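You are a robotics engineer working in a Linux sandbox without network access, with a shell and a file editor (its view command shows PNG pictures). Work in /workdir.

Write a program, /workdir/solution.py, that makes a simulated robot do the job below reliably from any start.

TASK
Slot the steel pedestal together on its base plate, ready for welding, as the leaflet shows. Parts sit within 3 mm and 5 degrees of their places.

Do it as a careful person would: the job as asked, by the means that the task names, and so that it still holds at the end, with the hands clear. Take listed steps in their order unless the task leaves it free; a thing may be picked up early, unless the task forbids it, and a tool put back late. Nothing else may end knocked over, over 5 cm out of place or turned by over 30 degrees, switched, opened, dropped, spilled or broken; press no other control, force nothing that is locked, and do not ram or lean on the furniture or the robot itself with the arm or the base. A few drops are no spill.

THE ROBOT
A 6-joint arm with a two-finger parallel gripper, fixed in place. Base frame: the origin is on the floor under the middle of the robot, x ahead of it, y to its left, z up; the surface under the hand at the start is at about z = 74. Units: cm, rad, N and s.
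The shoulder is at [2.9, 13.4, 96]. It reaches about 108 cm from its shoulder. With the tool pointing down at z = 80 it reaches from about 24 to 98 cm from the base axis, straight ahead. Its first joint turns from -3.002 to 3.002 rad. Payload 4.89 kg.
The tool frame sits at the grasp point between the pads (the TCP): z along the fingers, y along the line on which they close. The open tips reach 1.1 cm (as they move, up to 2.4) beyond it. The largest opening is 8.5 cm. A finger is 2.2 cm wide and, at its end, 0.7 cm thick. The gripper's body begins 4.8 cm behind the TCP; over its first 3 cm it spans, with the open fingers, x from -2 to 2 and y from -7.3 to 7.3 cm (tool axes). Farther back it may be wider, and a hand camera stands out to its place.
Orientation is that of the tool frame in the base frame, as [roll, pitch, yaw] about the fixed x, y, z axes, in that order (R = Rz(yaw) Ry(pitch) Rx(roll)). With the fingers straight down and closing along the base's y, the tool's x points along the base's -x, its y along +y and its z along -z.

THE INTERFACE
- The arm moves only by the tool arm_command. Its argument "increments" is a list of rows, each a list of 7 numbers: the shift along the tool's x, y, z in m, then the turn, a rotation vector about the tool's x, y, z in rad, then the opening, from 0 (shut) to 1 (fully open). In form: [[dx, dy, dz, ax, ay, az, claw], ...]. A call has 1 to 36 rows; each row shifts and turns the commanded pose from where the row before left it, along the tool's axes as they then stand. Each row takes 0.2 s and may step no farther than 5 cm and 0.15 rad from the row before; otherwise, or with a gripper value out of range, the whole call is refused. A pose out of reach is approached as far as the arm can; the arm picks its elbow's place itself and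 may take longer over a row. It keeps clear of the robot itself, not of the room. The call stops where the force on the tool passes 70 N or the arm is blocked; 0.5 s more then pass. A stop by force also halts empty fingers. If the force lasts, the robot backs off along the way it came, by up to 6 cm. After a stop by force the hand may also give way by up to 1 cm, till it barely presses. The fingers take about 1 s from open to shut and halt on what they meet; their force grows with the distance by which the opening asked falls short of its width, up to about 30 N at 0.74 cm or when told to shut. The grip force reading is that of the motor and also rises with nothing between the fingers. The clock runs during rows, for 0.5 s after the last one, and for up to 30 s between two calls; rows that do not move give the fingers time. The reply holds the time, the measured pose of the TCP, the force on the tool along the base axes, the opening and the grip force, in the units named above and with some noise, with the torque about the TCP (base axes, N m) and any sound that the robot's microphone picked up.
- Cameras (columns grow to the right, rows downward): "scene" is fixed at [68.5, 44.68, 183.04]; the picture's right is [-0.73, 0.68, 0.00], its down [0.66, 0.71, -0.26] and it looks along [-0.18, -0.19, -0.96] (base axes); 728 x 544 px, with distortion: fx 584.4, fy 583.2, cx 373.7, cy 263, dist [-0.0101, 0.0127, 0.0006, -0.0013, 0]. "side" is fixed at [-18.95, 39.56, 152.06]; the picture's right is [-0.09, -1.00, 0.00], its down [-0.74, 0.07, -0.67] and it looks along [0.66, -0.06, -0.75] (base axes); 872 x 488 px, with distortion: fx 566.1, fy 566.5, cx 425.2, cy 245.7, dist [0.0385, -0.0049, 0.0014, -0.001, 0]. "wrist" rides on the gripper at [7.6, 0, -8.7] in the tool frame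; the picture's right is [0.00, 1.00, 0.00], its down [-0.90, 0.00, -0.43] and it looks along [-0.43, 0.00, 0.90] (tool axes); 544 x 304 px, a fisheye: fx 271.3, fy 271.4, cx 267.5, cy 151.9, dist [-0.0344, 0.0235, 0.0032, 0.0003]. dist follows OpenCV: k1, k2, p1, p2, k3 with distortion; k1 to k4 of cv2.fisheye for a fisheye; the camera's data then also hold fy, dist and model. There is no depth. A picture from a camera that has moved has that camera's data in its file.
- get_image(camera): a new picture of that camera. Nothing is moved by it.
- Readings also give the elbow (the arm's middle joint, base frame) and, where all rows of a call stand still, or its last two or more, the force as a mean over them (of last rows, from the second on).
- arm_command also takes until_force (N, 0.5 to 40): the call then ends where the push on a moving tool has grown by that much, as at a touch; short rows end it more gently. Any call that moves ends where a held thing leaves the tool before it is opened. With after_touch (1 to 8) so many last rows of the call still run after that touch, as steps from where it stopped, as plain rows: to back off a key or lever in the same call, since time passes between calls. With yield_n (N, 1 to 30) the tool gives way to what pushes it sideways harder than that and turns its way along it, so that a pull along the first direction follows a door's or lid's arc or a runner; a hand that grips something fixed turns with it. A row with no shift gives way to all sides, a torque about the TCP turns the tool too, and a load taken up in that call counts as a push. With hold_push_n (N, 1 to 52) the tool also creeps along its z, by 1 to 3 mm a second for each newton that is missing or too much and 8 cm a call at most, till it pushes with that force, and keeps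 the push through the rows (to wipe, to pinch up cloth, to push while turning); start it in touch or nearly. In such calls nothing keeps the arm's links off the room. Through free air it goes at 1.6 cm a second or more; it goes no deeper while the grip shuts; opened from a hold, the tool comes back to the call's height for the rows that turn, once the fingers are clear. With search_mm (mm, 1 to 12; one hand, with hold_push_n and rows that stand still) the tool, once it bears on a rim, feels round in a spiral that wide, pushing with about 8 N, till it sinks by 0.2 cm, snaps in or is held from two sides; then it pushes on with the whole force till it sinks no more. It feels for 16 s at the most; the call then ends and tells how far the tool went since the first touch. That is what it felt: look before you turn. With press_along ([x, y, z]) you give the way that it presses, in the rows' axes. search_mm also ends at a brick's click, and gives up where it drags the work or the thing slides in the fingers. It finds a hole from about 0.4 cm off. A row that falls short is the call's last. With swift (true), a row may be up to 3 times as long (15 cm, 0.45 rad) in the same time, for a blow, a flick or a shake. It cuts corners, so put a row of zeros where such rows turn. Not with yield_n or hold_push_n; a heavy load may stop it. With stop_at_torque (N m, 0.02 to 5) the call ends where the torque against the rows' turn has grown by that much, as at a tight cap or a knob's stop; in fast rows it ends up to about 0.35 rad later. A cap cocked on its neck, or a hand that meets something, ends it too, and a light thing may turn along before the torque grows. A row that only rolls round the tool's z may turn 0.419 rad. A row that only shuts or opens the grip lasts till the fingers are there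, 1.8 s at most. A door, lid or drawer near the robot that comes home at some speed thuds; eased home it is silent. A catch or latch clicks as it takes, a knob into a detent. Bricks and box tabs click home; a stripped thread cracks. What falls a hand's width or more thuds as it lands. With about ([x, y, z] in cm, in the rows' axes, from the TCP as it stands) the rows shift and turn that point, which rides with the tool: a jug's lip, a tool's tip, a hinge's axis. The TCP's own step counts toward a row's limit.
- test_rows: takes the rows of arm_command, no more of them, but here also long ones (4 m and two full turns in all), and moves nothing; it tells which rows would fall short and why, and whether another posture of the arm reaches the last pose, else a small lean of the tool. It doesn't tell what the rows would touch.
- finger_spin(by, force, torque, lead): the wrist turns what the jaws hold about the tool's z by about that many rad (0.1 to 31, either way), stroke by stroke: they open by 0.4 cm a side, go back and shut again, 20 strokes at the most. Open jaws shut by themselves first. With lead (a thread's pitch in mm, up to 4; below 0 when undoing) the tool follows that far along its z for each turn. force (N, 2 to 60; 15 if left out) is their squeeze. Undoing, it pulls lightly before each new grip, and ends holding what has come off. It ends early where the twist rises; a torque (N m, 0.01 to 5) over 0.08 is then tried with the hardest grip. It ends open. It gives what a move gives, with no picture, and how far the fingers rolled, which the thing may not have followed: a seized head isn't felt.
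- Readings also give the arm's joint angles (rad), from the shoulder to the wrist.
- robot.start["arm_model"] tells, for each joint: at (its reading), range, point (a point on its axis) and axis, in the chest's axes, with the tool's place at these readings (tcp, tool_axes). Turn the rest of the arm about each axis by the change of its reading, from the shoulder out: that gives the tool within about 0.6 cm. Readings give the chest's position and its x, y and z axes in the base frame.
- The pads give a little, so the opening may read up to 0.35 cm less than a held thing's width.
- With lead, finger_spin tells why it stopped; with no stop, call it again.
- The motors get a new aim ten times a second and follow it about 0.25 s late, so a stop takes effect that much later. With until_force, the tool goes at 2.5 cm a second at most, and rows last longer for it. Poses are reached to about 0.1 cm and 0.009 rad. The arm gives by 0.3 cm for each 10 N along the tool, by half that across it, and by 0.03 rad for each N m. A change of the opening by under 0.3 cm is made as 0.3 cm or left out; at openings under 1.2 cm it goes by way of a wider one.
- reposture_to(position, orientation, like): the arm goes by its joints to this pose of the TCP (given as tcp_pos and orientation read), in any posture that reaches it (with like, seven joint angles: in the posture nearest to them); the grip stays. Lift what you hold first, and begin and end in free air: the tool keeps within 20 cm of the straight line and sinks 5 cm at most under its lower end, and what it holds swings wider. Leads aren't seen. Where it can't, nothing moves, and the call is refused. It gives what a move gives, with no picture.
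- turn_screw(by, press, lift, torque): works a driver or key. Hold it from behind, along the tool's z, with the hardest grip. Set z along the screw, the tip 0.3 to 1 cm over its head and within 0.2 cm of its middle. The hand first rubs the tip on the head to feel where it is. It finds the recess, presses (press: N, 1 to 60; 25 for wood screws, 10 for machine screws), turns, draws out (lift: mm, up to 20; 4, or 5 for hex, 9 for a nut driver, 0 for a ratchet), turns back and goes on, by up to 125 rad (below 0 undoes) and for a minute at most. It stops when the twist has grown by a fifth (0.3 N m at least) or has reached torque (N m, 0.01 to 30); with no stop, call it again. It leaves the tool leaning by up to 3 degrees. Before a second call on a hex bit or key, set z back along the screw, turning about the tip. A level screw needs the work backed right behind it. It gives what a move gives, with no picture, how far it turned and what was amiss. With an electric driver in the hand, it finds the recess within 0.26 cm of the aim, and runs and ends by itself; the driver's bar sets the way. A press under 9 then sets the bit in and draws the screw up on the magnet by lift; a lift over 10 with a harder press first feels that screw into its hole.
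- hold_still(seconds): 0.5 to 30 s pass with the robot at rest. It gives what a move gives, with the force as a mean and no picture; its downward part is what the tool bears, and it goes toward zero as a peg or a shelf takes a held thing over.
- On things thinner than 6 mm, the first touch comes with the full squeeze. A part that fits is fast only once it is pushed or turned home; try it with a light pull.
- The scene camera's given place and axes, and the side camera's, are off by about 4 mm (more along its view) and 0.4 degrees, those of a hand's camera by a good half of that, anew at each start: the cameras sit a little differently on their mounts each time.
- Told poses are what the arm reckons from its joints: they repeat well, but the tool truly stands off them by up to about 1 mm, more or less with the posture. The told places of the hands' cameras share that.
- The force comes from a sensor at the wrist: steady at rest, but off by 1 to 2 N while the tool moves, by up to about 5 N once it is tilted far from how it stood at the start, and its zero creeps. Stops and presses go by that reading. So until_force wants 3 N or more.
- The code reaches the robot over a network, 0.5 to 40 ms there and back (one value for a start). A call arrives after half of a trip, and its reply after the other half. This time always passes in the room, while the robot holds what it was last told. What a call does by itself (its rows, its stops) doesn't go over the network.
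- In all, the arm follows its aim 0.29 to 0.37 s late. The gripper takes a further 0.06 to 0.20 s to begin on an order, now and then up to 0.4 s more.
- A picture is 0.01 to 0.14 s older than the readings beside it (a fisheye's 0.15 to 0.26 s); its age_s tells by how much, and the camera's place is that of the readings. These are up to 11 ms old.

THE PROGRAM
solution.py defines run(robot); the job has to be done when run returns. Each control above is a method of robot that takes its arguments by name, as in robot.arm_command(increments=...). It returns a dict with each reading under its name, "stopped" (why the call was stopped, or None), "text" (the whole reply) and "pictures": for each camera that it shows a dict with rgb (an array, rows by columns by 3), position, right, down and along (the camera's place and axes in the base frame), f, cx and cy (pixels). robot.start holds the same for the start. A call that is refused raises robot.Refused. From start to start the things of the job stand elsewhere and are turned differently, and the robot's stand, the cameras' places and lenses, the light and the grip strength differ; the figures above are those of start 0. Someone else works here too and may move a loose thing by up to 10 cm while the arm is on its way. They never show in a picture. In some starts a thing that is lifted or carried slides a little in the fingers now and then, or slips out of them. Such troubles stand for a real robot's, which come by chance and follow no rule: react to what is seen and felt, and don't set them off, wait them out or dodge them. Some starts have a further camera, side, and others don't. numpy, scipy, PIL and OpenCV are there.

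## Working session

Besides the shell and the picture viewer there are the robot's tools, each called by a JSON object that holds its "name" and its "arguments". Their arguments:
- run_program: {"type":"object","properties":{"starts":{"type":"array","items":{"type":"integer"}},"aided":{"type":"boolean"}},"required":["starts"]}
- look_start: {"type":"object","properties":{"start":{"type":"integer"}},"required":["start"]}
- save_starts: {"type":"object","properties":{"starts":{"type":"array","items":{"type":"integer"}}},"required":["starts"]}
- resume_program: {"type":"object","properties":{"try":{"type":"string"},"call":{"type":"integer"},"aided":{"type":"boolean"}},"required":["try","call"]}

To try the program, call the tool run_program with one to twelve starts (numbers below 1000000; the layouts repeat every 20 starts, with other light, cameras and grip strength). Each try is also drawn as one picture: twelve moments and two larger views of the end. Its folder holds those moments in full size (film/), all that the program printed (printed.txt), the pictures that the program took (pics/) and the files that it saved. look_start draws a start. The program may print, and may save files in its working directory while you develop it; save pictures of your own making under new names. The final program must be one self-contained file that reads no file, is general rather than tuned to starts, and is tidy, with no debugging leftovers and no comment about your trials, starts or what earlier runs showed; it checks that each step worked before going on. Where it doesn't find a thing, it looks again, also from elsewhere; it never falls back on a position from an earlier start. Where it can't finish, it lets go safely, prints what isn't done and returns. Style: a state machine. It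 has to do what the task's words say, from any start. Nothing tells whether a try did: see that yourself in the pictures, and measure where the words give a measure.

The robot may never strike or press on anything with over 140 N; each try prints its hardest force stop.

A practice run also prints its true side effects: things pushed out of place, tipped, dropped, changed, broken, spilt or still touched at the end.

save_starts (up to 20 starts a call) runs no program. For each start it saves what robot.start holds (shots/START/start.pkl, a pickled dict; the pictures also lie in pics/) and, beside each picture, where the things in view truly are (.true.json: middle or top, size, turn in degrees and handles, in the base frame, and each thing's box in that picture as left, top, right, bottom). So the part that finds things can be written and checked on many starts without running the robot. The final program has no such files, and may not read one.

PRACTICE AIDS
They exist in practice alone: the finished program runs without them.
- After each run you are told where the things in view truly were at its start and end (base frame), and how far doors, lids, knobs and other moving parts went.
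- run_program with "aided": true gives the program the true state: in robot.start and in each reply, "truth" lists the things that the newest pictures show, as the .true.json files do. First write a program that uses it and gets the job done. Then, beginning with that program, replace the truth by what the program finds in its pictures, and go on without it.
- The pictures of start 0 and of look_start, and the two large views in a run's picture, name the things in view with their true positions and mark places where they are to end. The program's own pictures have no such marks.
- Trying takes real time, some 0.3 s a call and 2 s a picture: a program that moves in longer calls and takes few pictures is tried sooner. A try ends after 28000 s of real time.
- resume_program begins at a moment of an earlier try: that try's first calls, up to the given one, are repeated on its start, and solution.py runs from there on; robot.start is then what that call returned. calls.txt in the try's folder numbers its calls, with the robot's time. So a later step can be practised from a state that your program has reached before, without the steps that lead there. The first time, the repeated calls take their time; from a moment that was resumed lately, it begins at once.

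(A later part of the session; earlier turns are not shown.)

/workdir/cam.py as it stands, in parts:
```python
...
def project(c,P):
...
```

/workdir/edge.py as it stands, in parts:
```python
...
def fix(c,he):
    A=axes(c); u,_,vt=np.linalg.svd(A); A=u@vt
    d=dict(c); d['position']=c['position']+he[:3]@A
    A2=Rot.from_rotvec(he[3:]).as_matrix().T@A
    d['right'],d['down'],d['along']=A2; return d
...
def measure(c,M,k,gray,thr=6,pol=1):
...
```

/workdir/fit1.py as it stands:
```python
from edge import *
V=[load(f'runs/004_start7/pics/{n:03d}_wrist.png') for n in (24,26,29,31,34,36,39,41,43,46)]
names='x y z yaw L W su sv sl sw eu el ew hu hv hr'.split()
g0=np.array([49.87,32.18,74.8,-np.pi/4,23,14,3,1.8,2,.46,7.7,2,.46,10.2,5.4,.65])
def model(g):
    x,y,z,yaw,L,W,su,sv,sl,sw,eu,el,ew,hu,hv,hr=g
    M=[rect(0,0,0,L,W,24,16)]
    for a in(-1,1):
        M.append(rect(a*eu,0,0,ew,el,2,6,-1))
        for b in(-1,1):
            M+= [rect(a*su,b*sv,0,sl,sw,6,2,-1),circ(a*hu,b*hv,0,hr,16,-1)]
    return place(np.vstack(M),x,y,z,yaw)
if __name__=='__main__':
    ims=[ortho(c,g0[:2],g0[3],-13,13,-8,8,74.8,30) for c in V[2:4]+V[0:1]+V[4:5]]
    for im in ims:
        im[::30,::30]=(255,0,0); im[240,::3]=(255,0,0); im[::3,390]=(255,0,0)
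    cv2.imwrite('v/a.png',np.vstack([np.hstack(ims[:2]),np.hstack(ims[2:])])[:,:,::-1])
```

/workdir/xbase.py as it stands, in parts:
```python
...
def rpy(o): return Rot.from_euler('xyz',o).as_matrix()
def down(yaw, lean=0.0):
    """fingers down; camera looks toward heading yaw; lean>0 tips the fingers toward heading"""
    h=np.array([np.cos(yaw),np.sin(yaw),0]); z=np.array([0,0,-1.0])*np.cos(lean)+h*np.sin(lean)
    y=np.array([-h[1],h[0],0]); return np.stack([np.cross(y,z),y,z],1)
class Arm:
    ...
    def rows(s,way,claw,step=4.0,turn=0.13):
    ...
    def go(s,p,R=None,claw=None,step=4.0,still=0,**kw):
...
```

View /workdir/v/a.png

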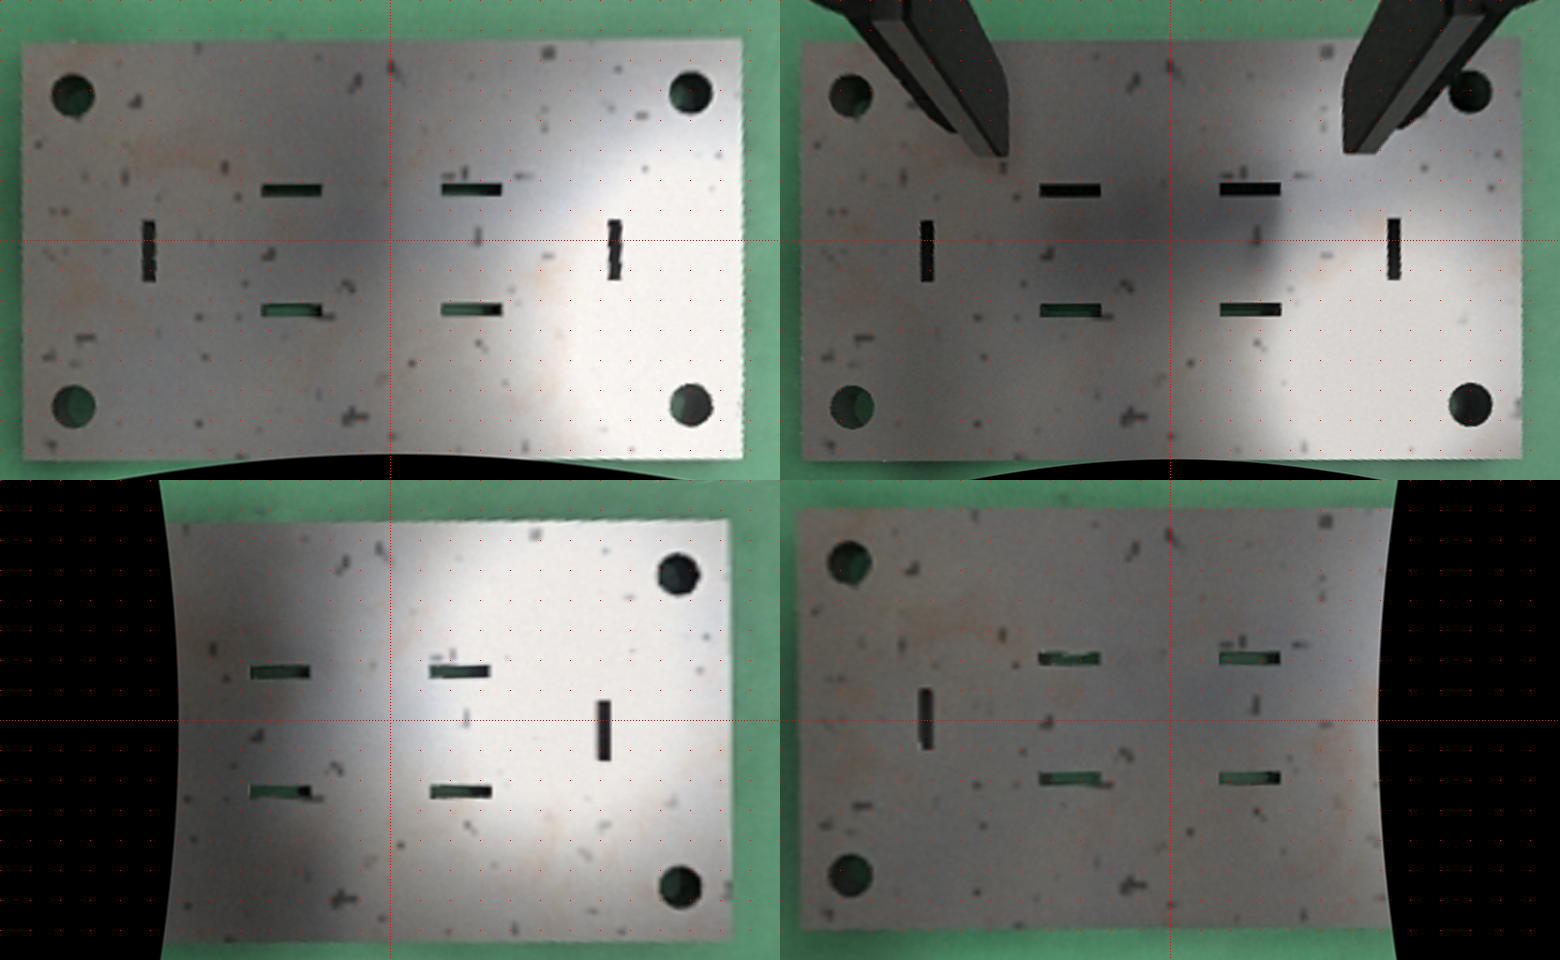

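```bash
cd /workdir; cat > fit2.py <<'E'
from fit1 import *
np.set_printoptions(precision=4,suppress=True,linewidth=150)
def bundle(V,model,g0,he,ks,free_he=True,chan=lambda im:im[...,0],fixed=(),pol=1,thr=6):
    g=np.array(g0,float); he=np.array(he,float); G=[chan(c['rgb'].astype(float)) for c in V]
    n=len(g); w=np.zeros(n); w[list(fixed)]=1e4; w+=.3; he0=he.copy()
    for k in ks:
        M=model(g); obs=[measure(fix(c,he),M,k,cv2.GaussianBlur(gr,(0,0),max(.4,k/5)),thr,pol) for c,gr in zip(V,G)]
        def res(x,parts=False):
            M=model(x[:n]); r=[((project(fix(c,x[n:]),M[:,:3])-q)*nn).sum(1)[ok] for c,(q,nn,ok) in zip(V,obs)]
            if parts: return r
            return np.concatenate(r)
        x=np.r_[g,he]
        for it in range(5):
            r=res(x); J=np.stack([(res(x+1e-5*e)-r)/1e-5 for e in np.eye(len(x))],1)
            W=1/(1+(r/max(.25,k/4))**2)
            P=np.r_[w,np.array([1,1,1,60,60,60])*(1 if free_he else 1e4)]
            x=x-np.linalg.solve(J.T@(J*W[:,None])+np.diag(P**2),J.T@(W*r)+P**2*(x-np.r_[g0,he0]))
        g,he=x[:n],x[n:]
    print('rms',[round(float(np.median(abs(r))),2) for r in res(x,True)],[int(o[2].sum()) for o in obs])
    return g,he
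if __name__=='__main__':
    g0=np.array([49.87,32.18,74.8,-np.pi/4,24,14,3,2,2.04,.44,7.77,2.04,.44,10.3,5.2,.72])
    g,he=bundle(V,model,g0,np.zeros(6),[8,8,5],fixed=range(4,16))
    print(g[:4],he)
    g,he=bundle(V,model,g,he,[3,2,1.5,1.5])
    print(dict(zip(names,g.round(3).tolist())),np.degrees(g[3]),he)
    np.save('he7.npy',he)
    for c in V:
        g2,_=bundle([c],model,g,he,[1.5,1.5],False,fixed=range(4,16)); print((g2-g)[:4])
E
python3 fit2.py
```

```text
rms [0.15, 0.22, 0.14, 0.12, 0.12, 0.11, 0.22, 0.14, 0.2, 0.1] [153, 129, 219, 189, 152, 131, 196, 207, 178, 179]
[49.3895 32.4389 74.1614 -0.7869] [ 0.1691 -0.1205  0.6565  0.0009  0.0009  0.0063]
rms [0.19, 0.25, 0.15, 0.15, 0.18, 0.18, 0.21, 0.15, 0.2, 0.12] [157, 133, 221, 194, 160, 137, 204, 208, 180, 180]
{'x': 49.388, 'y': 32.439, 'z': 73.621, 'yaw': -0.787, 'L': 23.966, 'W': 13.983, 'su': 2.993, 'sv': 1.993, 'sl': 2.028, 'sw': 0.438, 'eu': 7.757, 'el': 2.025, 'ew': 0.433, 'hu': 10.279, 'hv': 5.188, 'hr': 0.72} -45.07056737125399 [ 0.1699 -0.3489  1.1693  0.0014  0.001   0.0061]
rms [0.15] [156]
[-0.0067 -0.0039  0.025   0.0006]
rms [0.2] [133]
[ 0.017  -0.0107  0.0079 -0.0003]
rms [0.16] [222]
[-0.0059 -0.0128 -0.0074 -0.0013]
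rms [0.13] [193]
[-0.0096  0.0039  0.0042 -0.0001]
rms [0.17] [160]
[ 0.0073 -0.0082  0.02   -0.0014]
rms [0.16] [135]
[ 0.004   0.007  -0.002  -0.0001]
rms [0.17] [203]
[ 0.0089 -0.0022  0.0112  0.0007]
rms [0.13] [210]
[-0.0045  0.0025 -0.0079  0.0005]
rms [0.15] [180]
[-0.0023  0.006  -0.0219  0.0005]
rms [0.11] [179]
[0.0028 0.0015 0.0005 0.0002]
```

```bash
cd /workdir; cat xbase.py > solution.py; cat >> solution.py <<'E'
def run(robot):
    A=Arm(robot)
    O=np.array([62.6,3.9]); U=np.array([[.70711,-.70711],[.70711,.70711]])
    W=lambda u,v,z: np.r_[O+np.array([u,v])@U,z]
    A.go(W(-29,11,85),down(np.pi/4),still=3)
    p0=A.p.copy(); R0=A.R.copy()
    def step(d,still=0,step=4,**kw):
        rows,A.p,A.R=A.rows([(A.p+d,A.R)],A.claw,step)
        L=robot.arm_command(increments=rows+[[0]*6+[A.claw]]*still,**kw)
        print(np.round(A.p-p0,2),'got',np.round(L['tcp_pos']-p0,2),'err',np.round(L['tcp_pos']-A.p,2),np.round(Rot.from_matrix(rpy(L['orientation'])@A.R.T).as_rotvec()*1000,1),L['contact_force'],L['clock'])
    for ax in (0,1):
        for s,n in ((1,8),(-1,12),(1,4)):
            for i in range(n): step(np.eye(3)[ax]*.04*s)
    print('down')
    for i in range(6): step(np.array([0,0,-.5]),still=1)
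    print('up')
    for i in range(3): step(np.array([0,0,1]),still=1)
    print('down until')
    for i in range(3): step(np.array([0,0,-1]),still=1,until_force=10)
    print('rest')
    for i in range(3): 
        L=robot.hold_still(seconds=3); print(np.round(L['tcp_pos']-A.p,2))
    print('spiral in')
    for rep in range(3):
        step(np.array([1.,-1,0])*(-1)**rep,still=2)
        way=[(A.p+a*np.array([np.cos(t),np.sin(t),0]),A.R) for a,t in zip(np.linspace(.3,0,13),np.arange(13)*np.pi/2)]
        rows,A.p,A.R=A.rows(way,A.claw); robot.arm_command(increments=rows); step(np.zeros(3))
E
```

```text
(no output)
```

{"name": "run_program", "arguments": {"starts": [7]}}

```text
start 7: the program ran to its end; ended at 82 s after 73 calls; force stops 0; side effects: none; picture: runs/005_start7/film.png
truly, at the start (base frame, cm): long web middle [34.6, 57.3, 77.7], turned -45.0 degrees; long web middle [31.1, 53.7, 77.7], turned -45.0 degrees; cross rib middle [71.8, 20.2, 76.9], turned -45.0 degrees; cross rib middle [68.2, 16.6, 76.9], turned -45.0 degrees; cross rib middle [64.7, 13.1, 76.9], turned -45.0 degrees; end plate middle [22.6, 52.3, 77.4], turned -45.0 degrees; end plate middle [29.7, 45.3, 77.4], turned -45.0 degrees; slotted top plate middle [62.6, 3.9, 76.6], turned -45.0 degrees; wide bush middle [84.6, 5.2, 75.2], turned 136.0 degrees; wide bush middle [37.3, 24.4, 75.2], turned -55.0 degrees; lifting lug middle [18.7, 47.0, 76.8], turned -45.0 degrees; lifting lug middle [24.4, 41.4, 76.8], turned -45.0 degrees; corner boss middle [84.7, 22.1, 75.2], turned -147.0 degrees; corner boss middle [88.7, 0.0, 75.2], turned 146.0 degrees; corner boss middle [46.4, 11.8, 75.2], turned -7.0 degrees; corner boss middle [46.0, 20.3, 75.2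], turned -55.0 degrees
truly, at the end (base frame, cm): long web middle [34.6, 57.3, 77.7], turned -45.0 degrees; long web middle [31.1, 53.7, 77.7], turned -45.0 degrees; cross rib middle [71.8, 20.2, 76.9], turned -45.0 degrees; cross rib middle [68.2, 16.6, 76.9], turned -45.0 degrees; cross rib middle [64.7, 13.1, 76.9], turned -45.0 degrees; end plate middle [22.6, 52.3, 77.4], turned -45.0 degrees; end plate middle [29.7, 45.3, 77.4], turned -45.0 degrees; slotted top plate middle [62.6, 3.9, 76.6], turned -45.0 degrees; wide bush middle [84.6, 5.2, 75.2], turned 136.0 degrees; wide bush middle [37.3, 24.4, 75.2], turned -55.0 degrees; lifting lug middle [18.7, 47.0, 76.8], turned -45.0 degrees; lifting lug middle [24.4, 41.4, 76.8], turned -45.0 degrees; corner boss middle [84.7, 22.1, 75.2], turned -147.0 degrees; corner boss middle [88.7, 0.0, 75.2], turned 146.0 degrees; corner boss middle [46.4, 11.8, 75.2], turned -7.0 degrees; corner boss middle [46.0, 20.3, 75.2], turned -55.0 degrees
 0.12] [ 1.7 -1.1 -1.8] [-0.5, 0.1, 0.2] 38.6
[ 0.   -0.16  0.  ] got [ 0.01 -0.11  0.12] err [0.01 0.05 0.12] [ 1.7 -1.1 -1.8] [-0.3, 0.2, 0.2] 39.4
[ 0.   -0.12  0.  ] got [ 0.01 -0.11  0.12] err [0.01 0.01 0.12] [ 1.7 -1.1 -1.8] [-0.4, 0.1, 0.3] 40.2
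[ 0.   -0.08  0.  ] got [ 0.01 -0.11  0.12] err [ 0.01 -0.03  0.12] [ 1.7 -1.1 -1.8] [-0.4, 0.3, 0.2] 41.0
[ 0.   -0.04  0.  ] got [ 0.01 -0.11  0.12] err [ 0.01 -0.07  0.12] [ 1.7 -1.1 -1.8] [-0.5, 0.0, 0.3] 41.8
[0. 0. 0.] got [-0.03 -0.02  0.1 ] err [-0.03 -0.02  0.1 ] [ 1.7 -1.1 -1.8] [-0.4, -0.2, 0.2] 42.6
down
[ 0.   0.  -0.5] got [-0.02 -0.   -0.4 ] err [-0.02 -0.    0.1 ] [ 1.7 -1.1 -1.8] [-0.4, -0.4, 0.2] 43.6
[ 0.  0. -1.] got [-0.03 -0.02 -0.91] err [-0.03 -0.02  0.09] [ 1.7 -1.1 -1.8] [-0.8, 0.5, 0.0] 44.6
[ 0.   0.  -1.5] got [-0.02 -0.   -1.41] err [-0.02 -0.    0.09] [ 1.7 -1.1 -1.8] [0.0, 0.0, 0.3] 45.7
[ 0.  0. -2.] got [-0.02 -0.02 -1.93] err [-0.02 -0.02  0.07] [ 1.7 -1.1 -1.8] [-0.2, 0.1, 0.3] 46.7
[ 0.   0.  -2.5] got [-0.05 -0.   -2.42] err [-0.05 -0.    0.08] [ 1.7 -1.1 -1.8] [-0.1, -0.2, 0.4] 47.7
[ 0.  0. -3.] got [-0.02 -0.   -2.94] err [-0.02 -0.    0.06] [ 1.7 -1.1 -1.8] [-0.4, 0.2, -0.1] 48.7
up
[ 0.  0. -2.] got [-0.04  0.01 -1.9 ] err [-0.04  0.01  0.1 ] [ 1.7 -1.1 -1.8] [-0.2, 0.3, -0.6] 49.7
[ 0.  0. -1.] got [-0.03  0.01 -0.93] err [-0.03  0.01  0.07] [ 1.7 -1.1 -1.8] [-0.2, -0.4, -0.5] 50.7
[0. 0. 0.] got [-0.03  0.01  0.07] err [-0.03  0.01  0.07] [ 1.7 -1.1 -1.8] [-0.1, -0.1, -0.5] 51.7
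down until
[ 0.  0. -1.] got [-0.02  0.02 -0.9 ] err [-0.02  0.02  0.1 ] [ 1.7 -1.1 -1.8] [-0.4, 0.0, 0.6] 53.0
[ 0.  0. -2.] got [-0.03  0.01 -1.95] err [-0.03  0.01  0.05] [ 1.7 -1.1 -1.8] [-0.8, 0.2, 0.1] 54.2
[ 0.  0. -3.] got [-0.01  0.03 -2.92] err [-0.01  0.03  0.08] [ 1.7 -1.1 -1.8] [-0.8, 0.4, 0.2] 55.4
rest
[-0.02  0.02  0.08]
[-0.02  0.02  0.08]
[-0.02  0.02  0.08]
spiral in
[ 1. -1. -3.] got [ 0.99 -1.02 -2.95] err [-0.01 -0.02  0.05] [ 1.7 -1.1 -1.8] [-0.6, -0.1, 0.3] 67.1
[ 1. -1. -3.] got [ 0.98 -1.   -2.92] err [-0.02 -0.    0.08] [ 1.7 -1.1 -1.8] [-0.1, -0.2, -0.2] 71.1
[ 0.  0. -3.] got [-0.04 -0.   -2.89] err [-0.04 -0.    0.11] [ 1.7 -1.1 -1.8] [-0.6, -0.4, 0.5] 72.3
[ 0.  0. -3.] got [-0.08 -0.05 -2.86] err [-0.08 -0.05  0.14] [ 1.7 -1.1 -1.8] [-0.7, -0.4, -0.3] 76.3
[ 1. -1. -3.] got [ 0.96 -0.99 -2.9 ] err [-0.04  0.01  0.1 ] [ 1.7 -1.1 -1.8] [-0.6, 0.9, -0.1] 77.6
[ 1. -1. -3.] got [ 0.94 -1.   -2.94] err [-0.06 -0.    0.06] [ 1.7 -1.1 -1.8] [0.0, -0.6, -0.4] 81.6
```

```bash
cd /workdir; cat runs/005_start7/printed.txt
```

```text
go [49.87 32.18 85.  ] -> [49.84, 32.15, 85.09] rot [ 0.0017 -0.0011 -0.0018] F [-0.2, -0.1, 0.1] M [0.02, -0.04, -0.01] w 8.51 0.0 None []
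[0.04 0.   0.  ] got [-0.01 -0.05  0.1 ] err [-0.05 -0.05  0.1 ] [ 1.7 -1.1 -1.8] [-0.1, 0.0, 0.0] 4.5
[0.08 0.   0.  ] got [ 0.05 -0.    0.1 ] err [-0.03 -0.    0.1 ] [ 1.7 -1.1 -1.8] [-0.2, -0.4, 0.1] 5.3
[0.12 0.   0.  ] got [ 0.05 -0.    0.11] err [-0.07 -0.    0.11] [ 1.7 -1.1 -1.8] [-0.1, -0.2, 0.3] 6.1
[0.16 0.   0.  ] got [ 0.2  -0.03  0.1 ] err [ 0.04 -0.03  0.1 ] [ 1.7 -1.1 -1.8] [-0.5, -0.2, 0.6] 6.9
[0.2 0.  0. ] got [ 0.2  -0.03  0.1 ] err [-0.   -0.03  0.1 ] [ 1.7 -1.1 -1.8] [-0.3, -0.1, 0.4] 7.7
[0.24 0.   0.  ] got [ 0.2  -0.03  0.1 ] err [-0.04 -0.03  0.1 ] [ 1.7 -1.1 -1.8] [-0.2, -0.1, 0.4] 8.5
[0.28 0.   0.  ] got [ 0.3  -0.01  0.08] err [ 0.02 -0.01  0.08] [ 1.7 -1.1 -1.8] [0.0, -0.6, 0.0] 9.3
[0.32 0.   0.  ] got [ 0.31 -0.01  0.09] err [-0.01 -0.01  0.09] [ 1.7 -1.1 -1.8] [0.2, -0.7, -0.1] 10.2
[0.28 0.   0.  ] got [ 0.31 -0.01  0.09] err [ 0.03 -0.01  0.09] [ 1.7 -1.1 -1.8] [-0.2, -0.6, 0.1] 11.0
[0.24 0.   0.  ] got [ 0.31 -0.01  0.09] err [ 0.07 -0.01  0.09] [ 1.7 -1.1 -1.8] [0.1, -0.8, -0.1] 11.8
[0.2 0.  0. ] got [ 0.19 -0.05  0.09] err [-0.01 -0.05  0.09] [ 1.7 -1.1 -1.8] [0.1, 0.1, 0.1] 12.6
[0.16 0.   0.  ] got [ 0.19 -0.04  0.08] err [ 0.03 -0.04  0.08] [ 1.7 -1.1 -1.8] [0.2, 0.0, -0.1] 13.4
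[0.12 0.   0.  ] got [ 0.06 -0.    0.12] err [-0.06 -0.    0.12] [ 1.7 -1.1 -1.8] [-0.3, 0.4, 0.3] 14.2
[0.08 0.   0.  ] got [ 0.06 -0.    0.12] err [-0.02 -0.    0.12] [ 1.7 -1.1 -1.8] [-0.4, 0.4, 0.2] 15.0
[0.04 0.   0.  ] got [ 0.06 -0.    0.12] err [ 0.02 -0.    0.12] [ 1.7 -1.1 -1.8] [-0.3, 0.4, 0.3] 15.8
[0. 0. 0.] got [-0.04 -0.04  0.11] err [-0.04 -0.04  0.11] [ 1.7 -1.1 -1.8] [-0.1, 0.5, -0.2] 16.6
[-0.04  0.    0.  ] got [-0.04 -0.04  0.11] err [-0.   -0.04  0.11] [ 1.7 -1.1 -1.8] [-0.3, 0.3, -0.2] 17.5
[-0.08  0.    0.  ] got [-0.04 -0.04  0.11] err [ 0.04 -0.04  0.11] [ 1.7 -1.1 -1.8] [-0.3, 0.3, 0.0] 18.3
[-0.12  0.    0.  ] got [-0.15  0.02  0.11] err [-0.03  0.02  0.11] [ 1.7 -1.1 -1.8] [0.0, 0.0, -0.8] 19.1
[-0.16  0.    0.  ] got [-0.15  0.02  0.11] err [0.01 0.02 0.11] [ 1.7 -1.1 -1.8] [-0.1, 0.0, -0.7] 19.9
[-0.12  0.    0.  ] got [-0.15  0.02  0.11] err [-0.03  0.02  0.11] [ 1.7 -1.1 -1.8] [-0.1, -0.1, -0.5] 20.7
[-0.08  0.    0.  ] got [-0.15  0.02  0.11] err [-0.07  0.02  0.11] [ 1.7 -1.1 -1.8] [0.0, -0.1, -0.6] 21.5
[-0.04  0.    0.  ] got [-0.03 -0.03  0.09] err [ 0.01 -0.03  0.09] [ 1.7 -1.1 -1.8] [-0.3, -0.2, -0.2] 22.3
[0. 0. 0.] got [-0.03 -0.03  0.09] err [-0.03 -0.03  0.09] [ 1.7 -1.1 -1.8] [-0.4, -0.2, -0.3] 23.1
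[0.   0.04 0.  ] got [-0.03 -0.03  0.09] err [-0.03 -0.07  0.09] [ 1.7 -1.1 -1.8] [-0.3, -0.2, 0.0] 23.9
[0.   0.08 0.  ] got [0.01 0.12 0.1 ] err [0.01 0.04 0.1 ] [ 1.7 -1.1 -1.8] [-0.6, -0.3, 0.2] 24.8
[0.   0.12 0.  ] got [0.01 0.12 0.11] err [ 0.01 -0.    0.11] [ 1.7 -1.1 -1.8] [-0.7, -0.5, 0.1] 25.6
[0.   0.16 0.  ] got [0.01 0.12 0.11] err [ 0.01 -0.04  0.11] [ 1.7 -1.1 -1.8] [-0.6, -0.5, 0.2] 26.4
[0.  0.2 0. ] got [-0.03  0.21  0.11] err [-0.03  0.01  0.11] [ 1.7 -1.1 -1.8] [-0.6, -0.9, 0.0] 27.2
[0.   0.24 0.  ] got [-0.03  0.21  0.11] err [-0.03 -0.03  0.11] [ 1.7 -1.1 -1.8] [-0.5, -0.8, -0.1] 28.0
[0.   0.28 0.  ] got [-0.07  0.27  0.09] err [-0.07 -0.01  0.09] [ 1.7 -1.1 -1.8] [-0.5, -0.4, -0.1] 28.8
[0.   0.32 0.  ] got [-0.    0.31  0.09] err [-0.   -0.01  0.09] [ 1.7 -1.1 -1.8] [-0.8, -0.5, 0.0] 29.6
[0.   0.28 0.  ] got [-0.    0.32  0.1 ] err [-0.    0.04  0.1 ] [ 1.7 -1.1 -1.8] [-0.7, -0.6, -0.1] 30.4
[0.   0.24 0.  ] got [-0.03  0.21  0.11] err [-0.03 -0.03  0.11] [ 1.7 -1.1 -1.8] [-0.4, 0.2, 0.3] 31.3
[0.  0.2 0. ] got [-0.03  0.21  0.1 ] err [-0.03  0.01  0.1 ] [ 1.7 -1.1 -1.8] [-0.4, 0.1, 0.1] 32.1
[0.   0.16 0.  ] got [-0.03  0.21  0.1 ] err [-0.03  0.05  0.1 ] [ 1.7 -1.1 -1.8] [-0.5, 0.3, 0.0] 32.9
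[0.   0.12 0.  ] got [-0.    0.11  0.12] err [-0.   -0.01  0.12] [ 1.7 -1.1 -1.8] [-0.4, 0.2, 0.1] 33.7
[0.   0.08 0.  ] got [-0.    0.11  0.12] err [-0.    0.03  0.12] [ 1.7 -1.1 -1.8] [-0.4, 0.3, 0.0] 34.5
[0.   0.04 0.  ] got [-0.03 -0.02  0.1 ] err [-0.03 -0.06  0.1 ] [ 1.7 -1.1 -1.8] [-0.5, 0.3, 0.2] 35.3
[0. 0. 0.] got [-0.03 -0.02  0.09] err [-0.03 -0.02  0.09] [ 1.7 -1.1 -1.8] [-0.3, 0.3, 0.0] 36.1
[ 0.   -0.04  0.  ] got [-0.03 -0.02  0.09] err [-0.03  0.02  0.09] [ 1.7 -1.1 -1.8] [-0.4, 0.3, -0.1] 36.9
[ 0.   -0.08  0.  ] got [ 0.01 -0.11  0.12] err [ 0.01 -0.03  0.12] [ 1.7 -1.1 -1.8] [-0.4, 0.1, 0.3] 37.8
[ 0.   -0.12  0.  ] got [ 0.01 -0.11  0.12] err [0.01 0.01 0.12] [ 1.7 -1.1 -1.8] [-0.5, 0.1, 0.2] 38.6
[ 0.   -0.16  0.  ] got [ 0.01 -0.11  0.12] err [0.01 0.05 0.12] [ 1.7 -1.1 -1.8] [-0.3, 0.2, 0.2] 39.4
[ 0.   -0.12  0.  ] got [ 0.01 -0.11  0.12] err [0.01 0.01 0.12] [ 1.7 -1.1 -1.8] [-0.4, 0.1, 0.3] 40.2
[ 0.   -0.08  0.  ] got [ 0.01 -0.11  0.12] err [ 0.01 -0.03  0.12] [ 1.7 -1.1 -1.8] [-0.4, 0.3, 0.2] 41.0
[ 0.   -0.04  0.  ] got [ 0.01 -0.11  0.12] err [ 0.01 -0.07  0.12] [ 1.7 -1.1 -1.8] [-0.5, 0.0, 0.3] 41.8
[0. 0. 0.] got [-0.03 -0.02  0.1 ] err [-0.03 -0.02  0.1 ] [ 1.7 -1.1 -1.8] [-0.4, -0.2, 0.2] 42.6
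down
[ 0.   0.  -0.5] got [-0.02 -0.   -0.4 ] err [-0.02 -0.    0.1 ] [ 1.7 -1.1 -1.8] [-0.4, -0.4, 0.2] 43.6
[ 0.  0. -1.] got [-0.03 -0.02 -0.91] err [-0.03 -0.02  0.09] [ 1.7 -1.1 -1.8] [-0.8, 0.5, 0.0] 44.6
[ 0.   0.  -1.5] got [-0.02 -0.   -1.41] err [-0.02 -0.    0.09] [ 1.7 -1.1 -1.8] [0.0, 0.0, 0.3] 45.7
[ 0.  0. -2.] got [-0.02 -0.02 -1.93] err [-0.02 -0.02  0.07] [ 1.7 -1.1 -1.8] [-0.2, 0.1, 0.3] 46.7
[ 0.   0.  -2.5] got [-0.05 -0.   -2.42] err [-0.05 -0.    0.08] [ 1.7 -1.1 -1.8] [-0.1, -0.2, 0.4] 47.7
[ 0.  0. -3.] got [-0.02 -0.   -2.94] err [-0.02 -0.    0.06] [ 1.7 -1.1 -1.8] [-0.4, 0.2, -0.1] 48.7
up
[ 0.  0. -2.] got [-0.04  0.01 -1.9 ] err [-0.04  0.01  0.1 ] [ 1.7 -1.1 -1.8] [-0.2, 0.3, -0.6] 49.7
[ 0.  0. -1.] got [-0.03  0.01 -0.93] err [-0.03  0.01  0.07] [ 1.7 -1.1 -1.8] [-0.2, -0.4, -0.5] 50.7
[0. 0. 0.] got [-0.03  0.01  0.07] err [-0.03  0.01  0.07] [ 1.7 -1.1 -1.8] [-0.1, -0.1, -0.5] 51.7
down until
[ 0.  0. -1.] got [-0.02  0.02 -0.9 ] err [-0.02  0.02  0.1 ] [ 1.7 -1.1 -1.8] [-0.4, 0.0, 0.6] 53.0
[ 0.  0. -2.] got [-0.03  0.01 -1.95] err [-0.03  0.01  0.05] [ 1.7 -1.1 -1.8] [-0.8, 0.2, 0.1] 54.2
[ 0.  0. -3.] got [-0.01  0.03 -2.92] err [-0.01  0.03  0.08] [ 1.7 -1.1 -1.8] [-0.8, 0.4, 0.2] 55.4
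rest
[-0.02  0.02  0.08]
[-0.02  0.02  0.08]
[-0.02  0.02  0.08]
spiral in
[ 1. -1. -3.] got [ 0.99 -1.02 -2.95] err [-0.01 -0.02  0.05] [ 1.7 -1.1 -1.8] [-0.6, -0.1, 0.3] 67.1
[ 1. -1. -3.] got [ 0.98 -1.   -2.92] err [-0.02 -0.    0.08] [ 1.7 -1.1 -1.8] [-0.1, -0.2, -0.2] 71.1
[ 0.  0. -3.] got [-0.04 -0.   -2.89] err [-0.04 -0.    0.11] [ 1.7 -1.1 -1.8] [-0.6, -0.4, 0.5] 72.3
[ 0.  0. -3.] got [-0.08 -0.05 -2.86] err [-0.08 -0.05  0.14] [ 1.7 -1.1 -1.8] [-0.7, -0.4, -0.3] 76.3
[ 1. -1. -3.] got [ 0.96 -0.99 -2.9 ] err [-0.04  0.01  0.1 ] [ 1.7 -1.1 -1.8] [-0.6, 0.9, -0.1] 77.6
[ 1. -1. -3.] got [ 0.94 -1.   -2.94] err [-0.06 -0.    0.06] [ 1.7 -1.1 -1.8] [0.0, -0.6, -0.4] 81.6
```

```bash
cd /workdir; cat xbase.py > solution.py; cat >> solution.py <<'E'
def run(robot):
    A=Arm(robot)
    O=np.array([62.6,3.9]); U=np.array([[.70711,-.70711],[.70711,.70711]])
    W=lambda u,v,z: np.r_[O+np.array([u,v])@U,z]
    A.go(W(-29,11,85),down(np.pi/4),still=3)
    def step(d,r=(0,0,0),still=0,step=4,**kw):
        rows,A.p,A.R=A.rows([(A.p+d,Rot.from_rotvec(r).as_matrix()@A.R)],A.claw,step)
        L=robot.arm_command(increments=rows+[[0]*6+[A.claw]]*still,**kw)
        print(np.round(A.p,2),np.round(Rot.from_matrix(A.R).as_euler('xyz'),3),'got',L['tcp_pos'],L['orientation'],L['joint angles'])
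    Z=np.zeros(3)
    for s,n in ((1,14),(-1,14)):
        for i in range(n): step(np.array([.02,0,0])*s,still=2)
    print('yaw')
    for s,n in ((1,10),(-1,10)):
        for i in range(n): step(Z,np.array([0,0,.002])*s,still=1)
    print('pitch')
    for s,n in ((1,8),(-1,8)):
        for i in range(n): step(Z,np.array([.707,-.707,0])*.002*s,still=1)
    print('yield')
    for i in range(10): step(np.array([.02,0,0]),still=1,yield_n=10)
    print('about')
    for i in range(10): step(np.array([.02,0,0]),still=1,about=[0,0,1])
E
```

```text
(no output)
```

{"name": "run_program", "arguments": {"starts": [7]}}

```text
start 7: the program ran to its end; ended at 94 s after 85 calls; force stops 0; side effects: none; picture: runs/006_start7/film.png
truly, at the start (base frame, cm): long web middle [34.6, 57.3, 77.7], turned -45.0 degrees; long web middle [31.1, 53.7, 77.7], turned -45.0 degrees; cross rib middle [71.8, 20.2, 76.9], turned -45.0 degrees; cross rib middle [68.2, 16.6, 76.9], turned -45.0 degrees; cross rib middle [64.7, 13.1, 76.9], turned -45.0 degrees; end plate middle [22.6, 52.3, 77.4], turned -45.0 degrees; end plate middle [29.7, 45.3, 77.4], turned -45.0 degrees; slotted top plate middle [62.6, 3.9, 76.6], turned -45.0 degrees; wide bush middle [84.6, 5.2, 75.2], turned 136.0 degrees; wide bush middle [37.3, 24.4, 75.2], turned -55.0 degrees; lifting lug middle [18.7, 47.0, 76.8], turned -45.0 degrees; lifting lug middle [24.4, 41.4, 76.8], turned -45.0 degrees; corner boss middle [84.7, 22.1, 75.2], turned -147.0 degrees; corner boss middle [88.7, 0.0, 75.2], turned 146.0 degrees; corner boss middle [46.4, 11.8, 75.2], turned -7.0 degrees; corner boss middle [46.0, 20.3, 75.2], turned -55.0 degrees
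truly, at the end (base frame, cm): long web middle [34.6, 57.3, 77.7], turned -45.0 degrees; long web middle [31.1, 53.7, 77.7], turned -45.0 degrees; cross rib middle [71.8, 20.2, 76.9], turned -45.0 degrees; cross rib middle [68.2, 16.6, 76.9], turned -45.0 degrees; cross rib middle [64.7, 13.1, 76.9], turned -45.0 degrees; end plate middle [22.6, 52.3, 77.4], turned -45.0 degrees; end plate middle [29.7, 45.3, 77.4], turned -45.0 degrees; slotted top plate middle [62.6, 3.9, 76.6], turned -45.0 degrees; wide bush middle [84.6, 5.2, 75.2], turned 136.0 degrees; wide bush middle [37.3, 24.4, 75.2], turned -55.0 degrees; lifting lug middle [18.7, 47.0, 76.8], turned -45.0 degrees; lifting lug middle [24.4, 41.4, 76.8], turned -45.0 degrees; corner boss middle [84.7, 22.1, 75.2], turned -147.0 degrees; corner boss middle [88.7, 0.0, 75.2], turned 146.0 degrees; corner boss middle [46.4, 11.8, 75.2], turned -7.0 degrees; corner boss middle [46.0, 20.3, 75.2], turned -55.0 degrees
 [49.86, 32.17, 85.04] [3.141, -0.002, -2.355] [0.384, 0.339, 0.0, 1.984, 2.323, 1.571, -0.405]
[49.95 32.18 85.  ] [-3.142  0.    -2.356] got [49.94, 32.2, 85.04] [3.141, -0.002, -2.355] [0.384, 0.342, 0.0, 1.983, 2.321, 1.571, -0.403]
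[49.97 32.18 85.  ] [-3.142  0.    -2.356] got [49.94, 32.2, 85.04] [3.141, -0.002, -2.355] [0.384, 0.34, 0.0, 1.983, 2.321, 1.571, -0.403]
[49.99 32.18 85.  ] [-3.142  0.    -2.356] got [49.94, 32.2, 85.04] [3.141, -0.002, -2.355] [0.384, 0.34, 0.0, 1.983, 2.321, 1.571, -0.403]
[50.01 32.18 85.  ] [-3.142  0.    -2.356] got [49.94, 32.2, 85.04] [3.141, -0.002, -2.355] [0.384, 0.34, 0.0, 1.983, 2.321, 1.571, -0.403]
[50.03 32.18 85.  ] [-3.142  0.    -2.356] got [49.94, 32.2, 85.04] [3.141, -0.002, -2.355] [0.384, 0.34, 0.0, 1.983, 2.321, 1.571, -0.403]
[50.05 32.18 85.  ] [-3.142  0.    -2.356] got [49.94, 32.2, 85.04] [3.141, -0.002, -2.355] [0.384, 0.34, 0.0, 1.983, 2.321, 1.571, -0.403]
[50.07 32.18 85.  ] [-3.142  0.    -2.356] got [49.94, 32.2, 85.04] [3.141, -0.002, -2.355] [0.384, 0.34, 0.0, 1.983, 2.321, 1.571, -0.403]
about
[50.09 32.18 85.  ] [-3.142  0.    -2.356] got [49.94, 32.2, 85.04] [3.141, -0.002, -2.355] [0.384, 0.34, 0.0, 1.983, 2.321, 1.571, -0.403]
[50.11 32.18 85.  ] [-3.142  0.    -2.356] got [50.07, 32.15, 85.03] [3.141, -0.002, -2.355] [0.382, 0.342, 0.0, 1.979, 2.321, 1.571, -0.405]
[50.13 32.18 85.  ] [-3.142  0.    -2.356] got [50.07, 32.15, 85.03] [3.141, -0.002, -2.355] [0.382, 0.342, 0.0, 1.979, 2.321, 1.571, -0.405]
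[50.15 32.18 85.  ] [-3.142  0.    -2.356] got [50.07, 32.15, 85.03] [3.141, -0.002, -2.355] [0.382, 0.342, 0.0, 1.979, 2.321, 1.571, -0.405]
[50.17 32.18 85.  ] [-3.142  0.    -2.356] got [50.07, 32.15, 85.03] [3.141, -0.002, -2.355] [0.382, 0.342, 0.0, 1.979, 2.321, 1.571, -0.405]
[50.19 32.18 85.  ] [-3.142  0.    -2.356] got [50.07, 32.15, 85.03] [3.141, -0.002, -2.355] [0.382, 0.342, 0.0, 1.979, 2.321, 1.571, -0.405]
[50.21 32.18 85.  ] [-3.142  0.    -2.356] got [50.07, 32.15, 85.03] [3.141, -0.002, -2.355] [0.382, 0.342, 0.0, 1.979, 2.321, 1.571, -0.405]
[50.23 32.18 85.  ] [-3.142  0.    -2.356] got [50.07, 32.15, 85.03] [3.141, -0.002, -2.355] [0.382, 0.342, 0.0, 1.979, 2.321, 1.571, -0.405]
[50.25 32.18 85.  ] [-3.142  0.    -2.356] got [50.07, 32.15, 85.03] [3.141, -0.002, -2.355] [0.382, 0.342, 0.0, 1.979, 2.321, 1.571, -0.405]
[50.27 32.18 85.  ] [-3.142  0.    -2.356] got [50.17, 32.19, 85.05] [3.141, -0.002, -2.355] [0.382, 0.344, 0.0, 1.977, 2.32, 1.571, -0.405]
```

```bash
cd /workdir; head -70 runs/006_start7/printed.txt
```

```text
go [49.87 32.18 85.  ] -> [49.84, 32.13, 85.02] rot [-0.0003  0.0025  0.0012] F [0.0, -0.2, 0.0] M [0.03, -0.01, -0.01] w 8.51 0.0 None []
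[49.89 32.18 85.  ] [-3.142  0.    -2.356] got [49.85, 32.11, 85.02] [-3.142, -0.002, -2.355] [0.384, 0.339, 0.0, 1.986, 2.323, 1.571, -0.405]
[49.91 32.18 85.  ] [-3.142  0.    -2.356] got [49.92, 32.14, 85.03] [-3.142, -0.002, -2.355] [0.384, 0.34, 0.0, 1.983, 2.323, 1.571, -0.405]
[49.93 32.18 85.  ] [-3.142  0.    -2.356] got [49.92, 32.14, 85.03] [-3.142, -0.002, -2.355] [0.384, 0.34, 0.0, 1.983, 2.323, 1.571, -0.405]
[49.95 32.18 85.  ] [-3.142  0.    -2.356] got [49.92, 32.14, 85.03] [-3.142, -0.002, -2.355] [0.384, 0.34, 0.0, 1.983, 2.323, 1.571, -0.405]
[49.97 32.18 85.  ] [-3.142  0.    -2.356] got [49.92, 32.14, 85.03] [-3.142, -0.002, -2.355] [0.384, 0.34, 0.0, 1.983, 2.323, 1.571, -0.405]
[49.99 32.18 85.  ] [-3.142  0.    -2.356] got [49.92, 32.14, 85.03] [-3.142, -0.002, -2.355] [0.384, 0.34, 0.0, 1.983, 2.323, 1.571, -0.405]
[50.01 32.18 85.  ] [-3.142  0.    -2.356] got [49.92, 32.14, 85.03] [-3.142, -0.002, -2.355] [0.384, 0.34, 0.0, 1.983, 2.323, 1.571, -0.405]
[50.03 32.18 85.  ] [-3.142  0.    -2.356] got [49.92, 32.14, 85.03] [-3.142, -0.002, -2.355] [0.384, 0.34, 0.0, 1.983, 2.323, 1.571, -0.405]
[50.05 32.18 85.  ] [-3.142  0.    -2.356] got [49.92, 32.14, 85.03] [-3.142, -0.002, -2.355] [0.384, 0.34, 0.0, 1.983, 2.323, 1.571, -0.405]
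[50.07 32.18 85.  ] [-3.142  0.    -2.356] got [50.01, 32.18, 85.12] [-3.142, -0.002, -2.355] [0.384, 0.34, 0.0, 1.979, 2.32, 1.571, -0.405]
[50.09 32.18 85.  ] [-3.142  0.    -2.356] got [50.01, 32.18, 85.12] [-3.142, -0.002, -2.355] [0.384, 0.34, 0.0, 1.979, 2.32, 1.571, -0.405]
[50.11 32.18 85.  ] [-3.142  0.    -2.356] got [50.01, 32.18, 85.12] [-3.142, -0.002, -2.355] [0.384, 0.34, 0.0, 1.979, 2.32, 1.571, -0.405]
[50.13 32.18 85.  ] [-3.142  0.    -2.356] got [50.01, 32.18, 85.12] [-3.142, -0.002, -2.355] [0.384, 0.34, 0.0, 1.979, 2.32, 1.571, -0.405]
[50.15 32.18 85.  ] [-3.142  0.    -2.356] got [50.01, 32.18, 85.12] [-3.142, -0.002, -2.355] [0.384, 0.34, 0.0, 1.979, 2.32, 1.571, -0.405]
[50.13 32.18 85.  ] [-3.142  0.    -2.356] got [50.01, 32.18, 85.12] [-3.142, -0.002, -2.355] [0.384, 0.34, 0.0, 1.979, 2.32, 1.571, -0.405]
[50.11 32.18 85.  ] [-3.142  0.    -2.356] got [50.01, 32.18, 85.12] [-3.142, -0.002, -2.355] [0.384, 0.34, 0.0, 1.979, 2.32, 1.571, -0.405]
[50.09 32.18 85.  ] [-3.142  0.    -2.356] got [50.01, 32.18, 85.12] [-3.142, -0.002, -2.355] [0.384, 0.34, 0.0, 1.979, 2.32, 1.571, -0.405]
[50.07 32.18 85.  ] [-3.142  0.    -2.356] got [50.01, 32.18, 85.12] [-3.142, -0.002, -2.355] [0.384, 0.34, 0.0, 1.979, 2.32, 1.571, -0.405]
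[50.05 32.18 85.  ] [-3.142  0.    -2.356] got [50.01, 32.18, 85.12] [-3.142, -0.002, -2.355] [0.384, 0.34, 0.0, 1.979, 2.32, 1.571, -0.405]
[50.03 32.18 85.  ] [-3.142  0.    -2.356] got [50.01, 32.18, 85.12] [-3.142, -0.002, -2.355] [0.384, 0.34, 0.0, 1.979, 2.32, 1.571, -0.405]
[50.01 32.18 85.  ] [-3.142  0.    -2.356] got [49.9, 32.18, 85.12] [-3.142, -0.002, -2.355] [0.384, 0.339, 0.0, 1.983, 2.32, 1.571, -0.405]
[49.99 32.18 85.  ] [-3.142  0.    -2.356] got [49.9, 32.18, 85.12] [-3.142, -0.002, -2.355] [0.384, 0.339, 0.0, 1.983, 2.32, 1.571, -0.405]
[49.97 32.18 85.  ] [-3.142  0.    -2.356] got [49.9, 32.18, 85.12] [-3.142, -0.002, -2.355] [0.384, 0.339, 0.0, 1.983, 2.32, 1.571, -0.405]
[49.95 32.18 85.  ] [-3.142  0.    -2.356] got [49.9, 32.18, 85.12] [-3.142, -0.002, -2.355] [0.384, 0.339, 0.0, 1.983, 2.32, 1.571, -0.405]
[49.93 32.18 85.  ] [-3.142  0.    -2.356] got [49.9, 32.18, 85.12] [-3.142, -0.002, -2.355] [0.384, 0.339, 0.0, 1.983, 2.32, 1.571, -0.405]
[49.91 32.18 85.  ] [-3.142  0.    -2.356] got [49.9, 32.18, 85.12] [-3.142, -0.002, -2.355] [0.384, 0.339, 0.0, 1.983, 2.32, 1.571, -0.405]
[49.89 32.18 85.  ] [-3.142  0.    -2.356] got [49.9, 32.18, 85.12] [-3.142, -0.002, -2.355] [0.384, 0.339, 0.0, 1.983, 2.32, 1.571, -0.405]
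[49.87 32.18 85.  ] [-3.142  0.    -2.356] got [49.9, 32.18, 85.12] [-3.142, -0.002, -2.355] [0.384, 0.339, 0.0, 1.983, 2.32, 1.571, -0.405]
yaw
[49.87 32.18 85.  ] [-3.142  0.    -2.354] got [49.9, 32.18, 85.12] [-3.142, -0.002, -2.355] [0.384, 0.339, 0.0, 1.983, 2.32, 1.571, -0.405]
[49.87 32.18 85.  ] [-3.142  0.    -2.352] got [49.9, 32.18, 85.12] [-3.142, -0.002, -2.355] [0.384, 0.339, 0.0, 1.983, 2.32, 1.571, -0.405]
[49.87 32.18 85.  ] [ 3.142  0.    -2.35 ] got [49.9, 32.18, 85.12] [-3.142, -0.002, -2.355] [0.384, 0.339, 0.0, 1.983, 2.32, 1.571, -0.405]
[49.87 32.18 85.  ] [-3.142  0.    -2.348] got [49.83, 32.12, 85.12] [-3.141, -0.002, -2.346] [0.384, 0.337, 0.0, 1.986, 2.321, 1.571, -0.414]
[49.87 32.18 85.  ] [-3.142  0.    -2.346] got [49.83, 32.12, 85.11] [-3.141, -0.002, -2.346] [0.384, 0.337, 0.0, 1.984, 2.321, 1.571, -0.414]
[49.87 32.18 85.  ] [-3.142  0.    -2.344] got [49.83, 32.12, 85.11] [-3.141, -0.002, -2.346] [0.384, 0.337, 0.0, 1.984, 2.321, 1.571, -0.414]
[49.87 32.18 85.  ] [-3.142  0.    -2.342] got [49.83, 32.12, 85.11] [-3.141, -0.002, -2.346] [0.384, 0.337, 0.0, 1.984, 2.321, 1.571, -0.414]
[49.87 32.18 85.  ] [-3.142  0.    -2.34 ] got [49.83, 32.12, 85.11] [-3.141, -0.002, -2.346] [0.384, 0.337, 0.0, 1.984, 2.321, 1.571, -0.414]
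[49.87 32.18 85.  ] [ 3.142  0.    -2.338] got [49.84, 32.13, 85.0] [-3.142, -0.002, -2.337] [0.384, 0.339, 0.0, 1.986, 2.323, 1.571, -0.422]
[49.87 32.18 85.  ] [-3.142  0.    -2.336] got [49.84, 32.13, 85.0] [-3.142, -0.002, -2.337] [0.384, 0.339, 0.0, 1.986, 2.323, 1.571, -0.422]
[49.87 32.18 85.  ] [-3.142  0.    -2.338] got [49.84, 32.13, 85.0] [-3.142, -0.002, -2.337] [0.384, 0.339, 0.0, 1.986, 2.323, 1.571, -0.422]
[49.87 32.18 85.  ] [ 3.142  0.    -2.34 ] got [49.84, 32.13, 85.0] [-3.142, -0.002, -2.337] [0.384, 0.339, 0.0, 1.986, 2.323, 1.571, -0.422]
[49.87 32.18 85.  ] [-3.142  0.    -2.342] got [49.84, 32.13, 85.0] [3.142, -0.002, -2.346] [0.384, 0.339, 0.0, 1.986, 2.323, 1.571, -0.414]
[49.87 32.18 85.  ] [-3.142  0.    -2.344] got [49.84, 32.13, 85.0] [3.142, -0.002, -2.346] [0.384, 0.339, 0.0, 1.986, 2.323, 1.571, -0.414]
[49.87 32.18 85.  ] [-3.142  0.    -2.346] got [49.84, 32.13, 85.0] [3.142, -0.002, -2.346] [0.384, 0.339, 0.0, 1.986, 2.323, 1.571, -0.414]
[49.87 32.18 85.  ] [ 3.142  0.    -2.348] got [49.84, 32.13, 85.0] [3.142, -0.002, -2.346] [0.384, 0.339, 0.0, 1.986, 2.323, 1.571, -0.414]
[49.87 32.18 85.  ] [-3.142  0.    -2.35 ] got [49.84, 32.13, 85.0] [3.142, -0.002, -2.346] [0.384, 0.339, 0.0, 1.986, 2.323, 1.571, -0.414]
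[49.87 32.18 85.  ] [-3.142  0.    -2.352] got [49.84, 32.13, 85.0] [-3.141, -0.002, -2.355] [0.384, 0.339, 0.0, 1.986, 2.323, 1.571, -0.405]
[49.87 32.18 85.  ] [-3.142  0.    -2.354] got [49.84, 32.13, 85.0] [-3.141, -0.002, -2.355] [0.384, 0.339, 0.0, 1.986, 2.323, 1.571, -0.405]
[49.87 32.18 85.  ] [-3.142  0.    -2.356] got [49.84, 32.13, 85.0] [-3.141, -0.002, -2.355] [0.384, 0.339, 0.0, 1.986, 2.323, 1.571, -0.405]
pitch
[49.87 32.18 85.  ] [-3.142e+00  2.000e-03 -2.356e+00] got [49.84, 32.13, 85.0] [-3.141, -0.002, -2.355] [0.384, 0.339, 0.0, 1.986, 2.323, 1.571, -0.405]
[49.87 32.18 85.  ] [-3.142  0.004 -2.356] got [49.84, 32.13, 85.0] [-3.141, -0.002, -2.355] [0.384, 0.339, 0.0, 1.986, 2.323, 1.571, -0.405]
[49.87 32.18 85.  ] [ 3.142  0.006 -2.356] got [49.83, 32.13, 85.01] [-3.14, 0.007, -2.354] [0.382, 0.337, 0.0, 1.993, 2.337, 1.571, -0.405]
[49.87 32.18 85.  ] [ 3.142  0.008 -2.356] got [49.83, 32.13, 85.0] [-3.14, 0.007, -2.354] [0.384, 0.337, 0.0, 1.993, 2.337, 1.571, -0.405]
[49.87 32.18 85.  ] [-3.142  0.01  -2.356] got [49.83, 32.13, 85.0] [-3.14, 0.007, -2.354] [0.384, 0.337, 0.0, 1.993, 2.337, 1.571, -0.405]
[49.87 32.18 85.  ] [-3.142  0.012 -2.356] got [49.83, 32.13, 85.0] [-3.14, 0.007, -2.354] [0.384, 0.337, 0.0, 1.993, 2.337, 1.571, -0.405]
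[49.87 32.18 85.  ] [-3.142  0.014 -2.356] got [49.83, 32.13, 85.0] [-3.14, 0.007, -2.354] [0.384, 0.337, 0.0, 1.993, 2.337, 1.571, -0.405]
[49.87 32.18 85.  ] [-3.142  0.016 -2.356] got [49.9, 32.15, 85.02] [3.138, 0.017, -2.355] [0.379, 0.335, 0.0, 1.998, 2.349, 1.56, -0.408]
[49.87 32.18 85.  ] [-3.142  0.014 -2.356] got [49.9, 32.16, 85.02] [3.138, 0.017, -2.355] [0.379, 0.335, 0.0, 1.998, 2.349, 1.56, -0.408]
[49.87 32.18 85.  ] [-3.142  0.012 -2.356] got [49.9, 32.16, 85.02] [3.138, 0.017, -2.355] [0.379, 0.335, 0.0, 1.998, 2.349, 1.56, -0.408]
[49.87 32.18 85.  ] [-3.142  0.01  -2.356] got [49.85, 32.16, 85.04] [-3.14, 0.007, -2.354] [0.384, 0.337, 0.0, 1.991, 2.337, 1.571, -0.405]
[49.87 32.18 85.  ] [-3.142  0.008 -2.356] got [49.85, 32.16, 85.04] [-3.14, 0.007, -2.354] [0.384, 0.337, 0.0, 1.991, 2.335, 1.571, -0.405]
[49.87 32.18 85.  ] [-3.142  0.006 -2.356] got [49.85, 32.16, 85.04] [-3.14, 0.007, -2.354] [0.384, 0.337, 0.0, 1.991, 2.335, 1.571, -0.405]
[49.87 32.18 85.  ] [-3.142  0.004 -2.356] got [49.85, 32.16, 85.04] [-3.14, 0.007, -2.354] [0.384, 0.337, 0.0, 1.991, 2.335, 1.571, -0.405]
[49.87 32.18 85.  ] [-3.142e+00  2.000e-03 -2.356e+00] got [49.86, 32.17, 85.04] [3.141, -0.002, -2.355] [0.384, 0.339, 0.0, 1.984, 2.323, 1.571, -0.403]
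[49.87 32.18 85.  ] [-3.142  0.    -2.356] got [49.86, 32.17, 85.04] [3.141, -0.002, -2.355] [0.384, 0.339, 0.0, 1.984, 2.323, 1.571, -0.405]
yield
[49.89 32.18 85.  ] [-3.142  0.    -2.356] got [49.86, 32.17, 85.04] [3.141, -0.002, -2.355] [0.384, 0.339, 0.0, 1.984, 2.323, 1.571, -0.403]
[49.91 32.18 85.  ] [-3.142  0.    -2.356] got [49.86, 32.17, 85.04] [3.141, -0.002, -2.355] [0.384, 0.339, 0.0, 1.984, 2.323, 1.571, -0.405]
```

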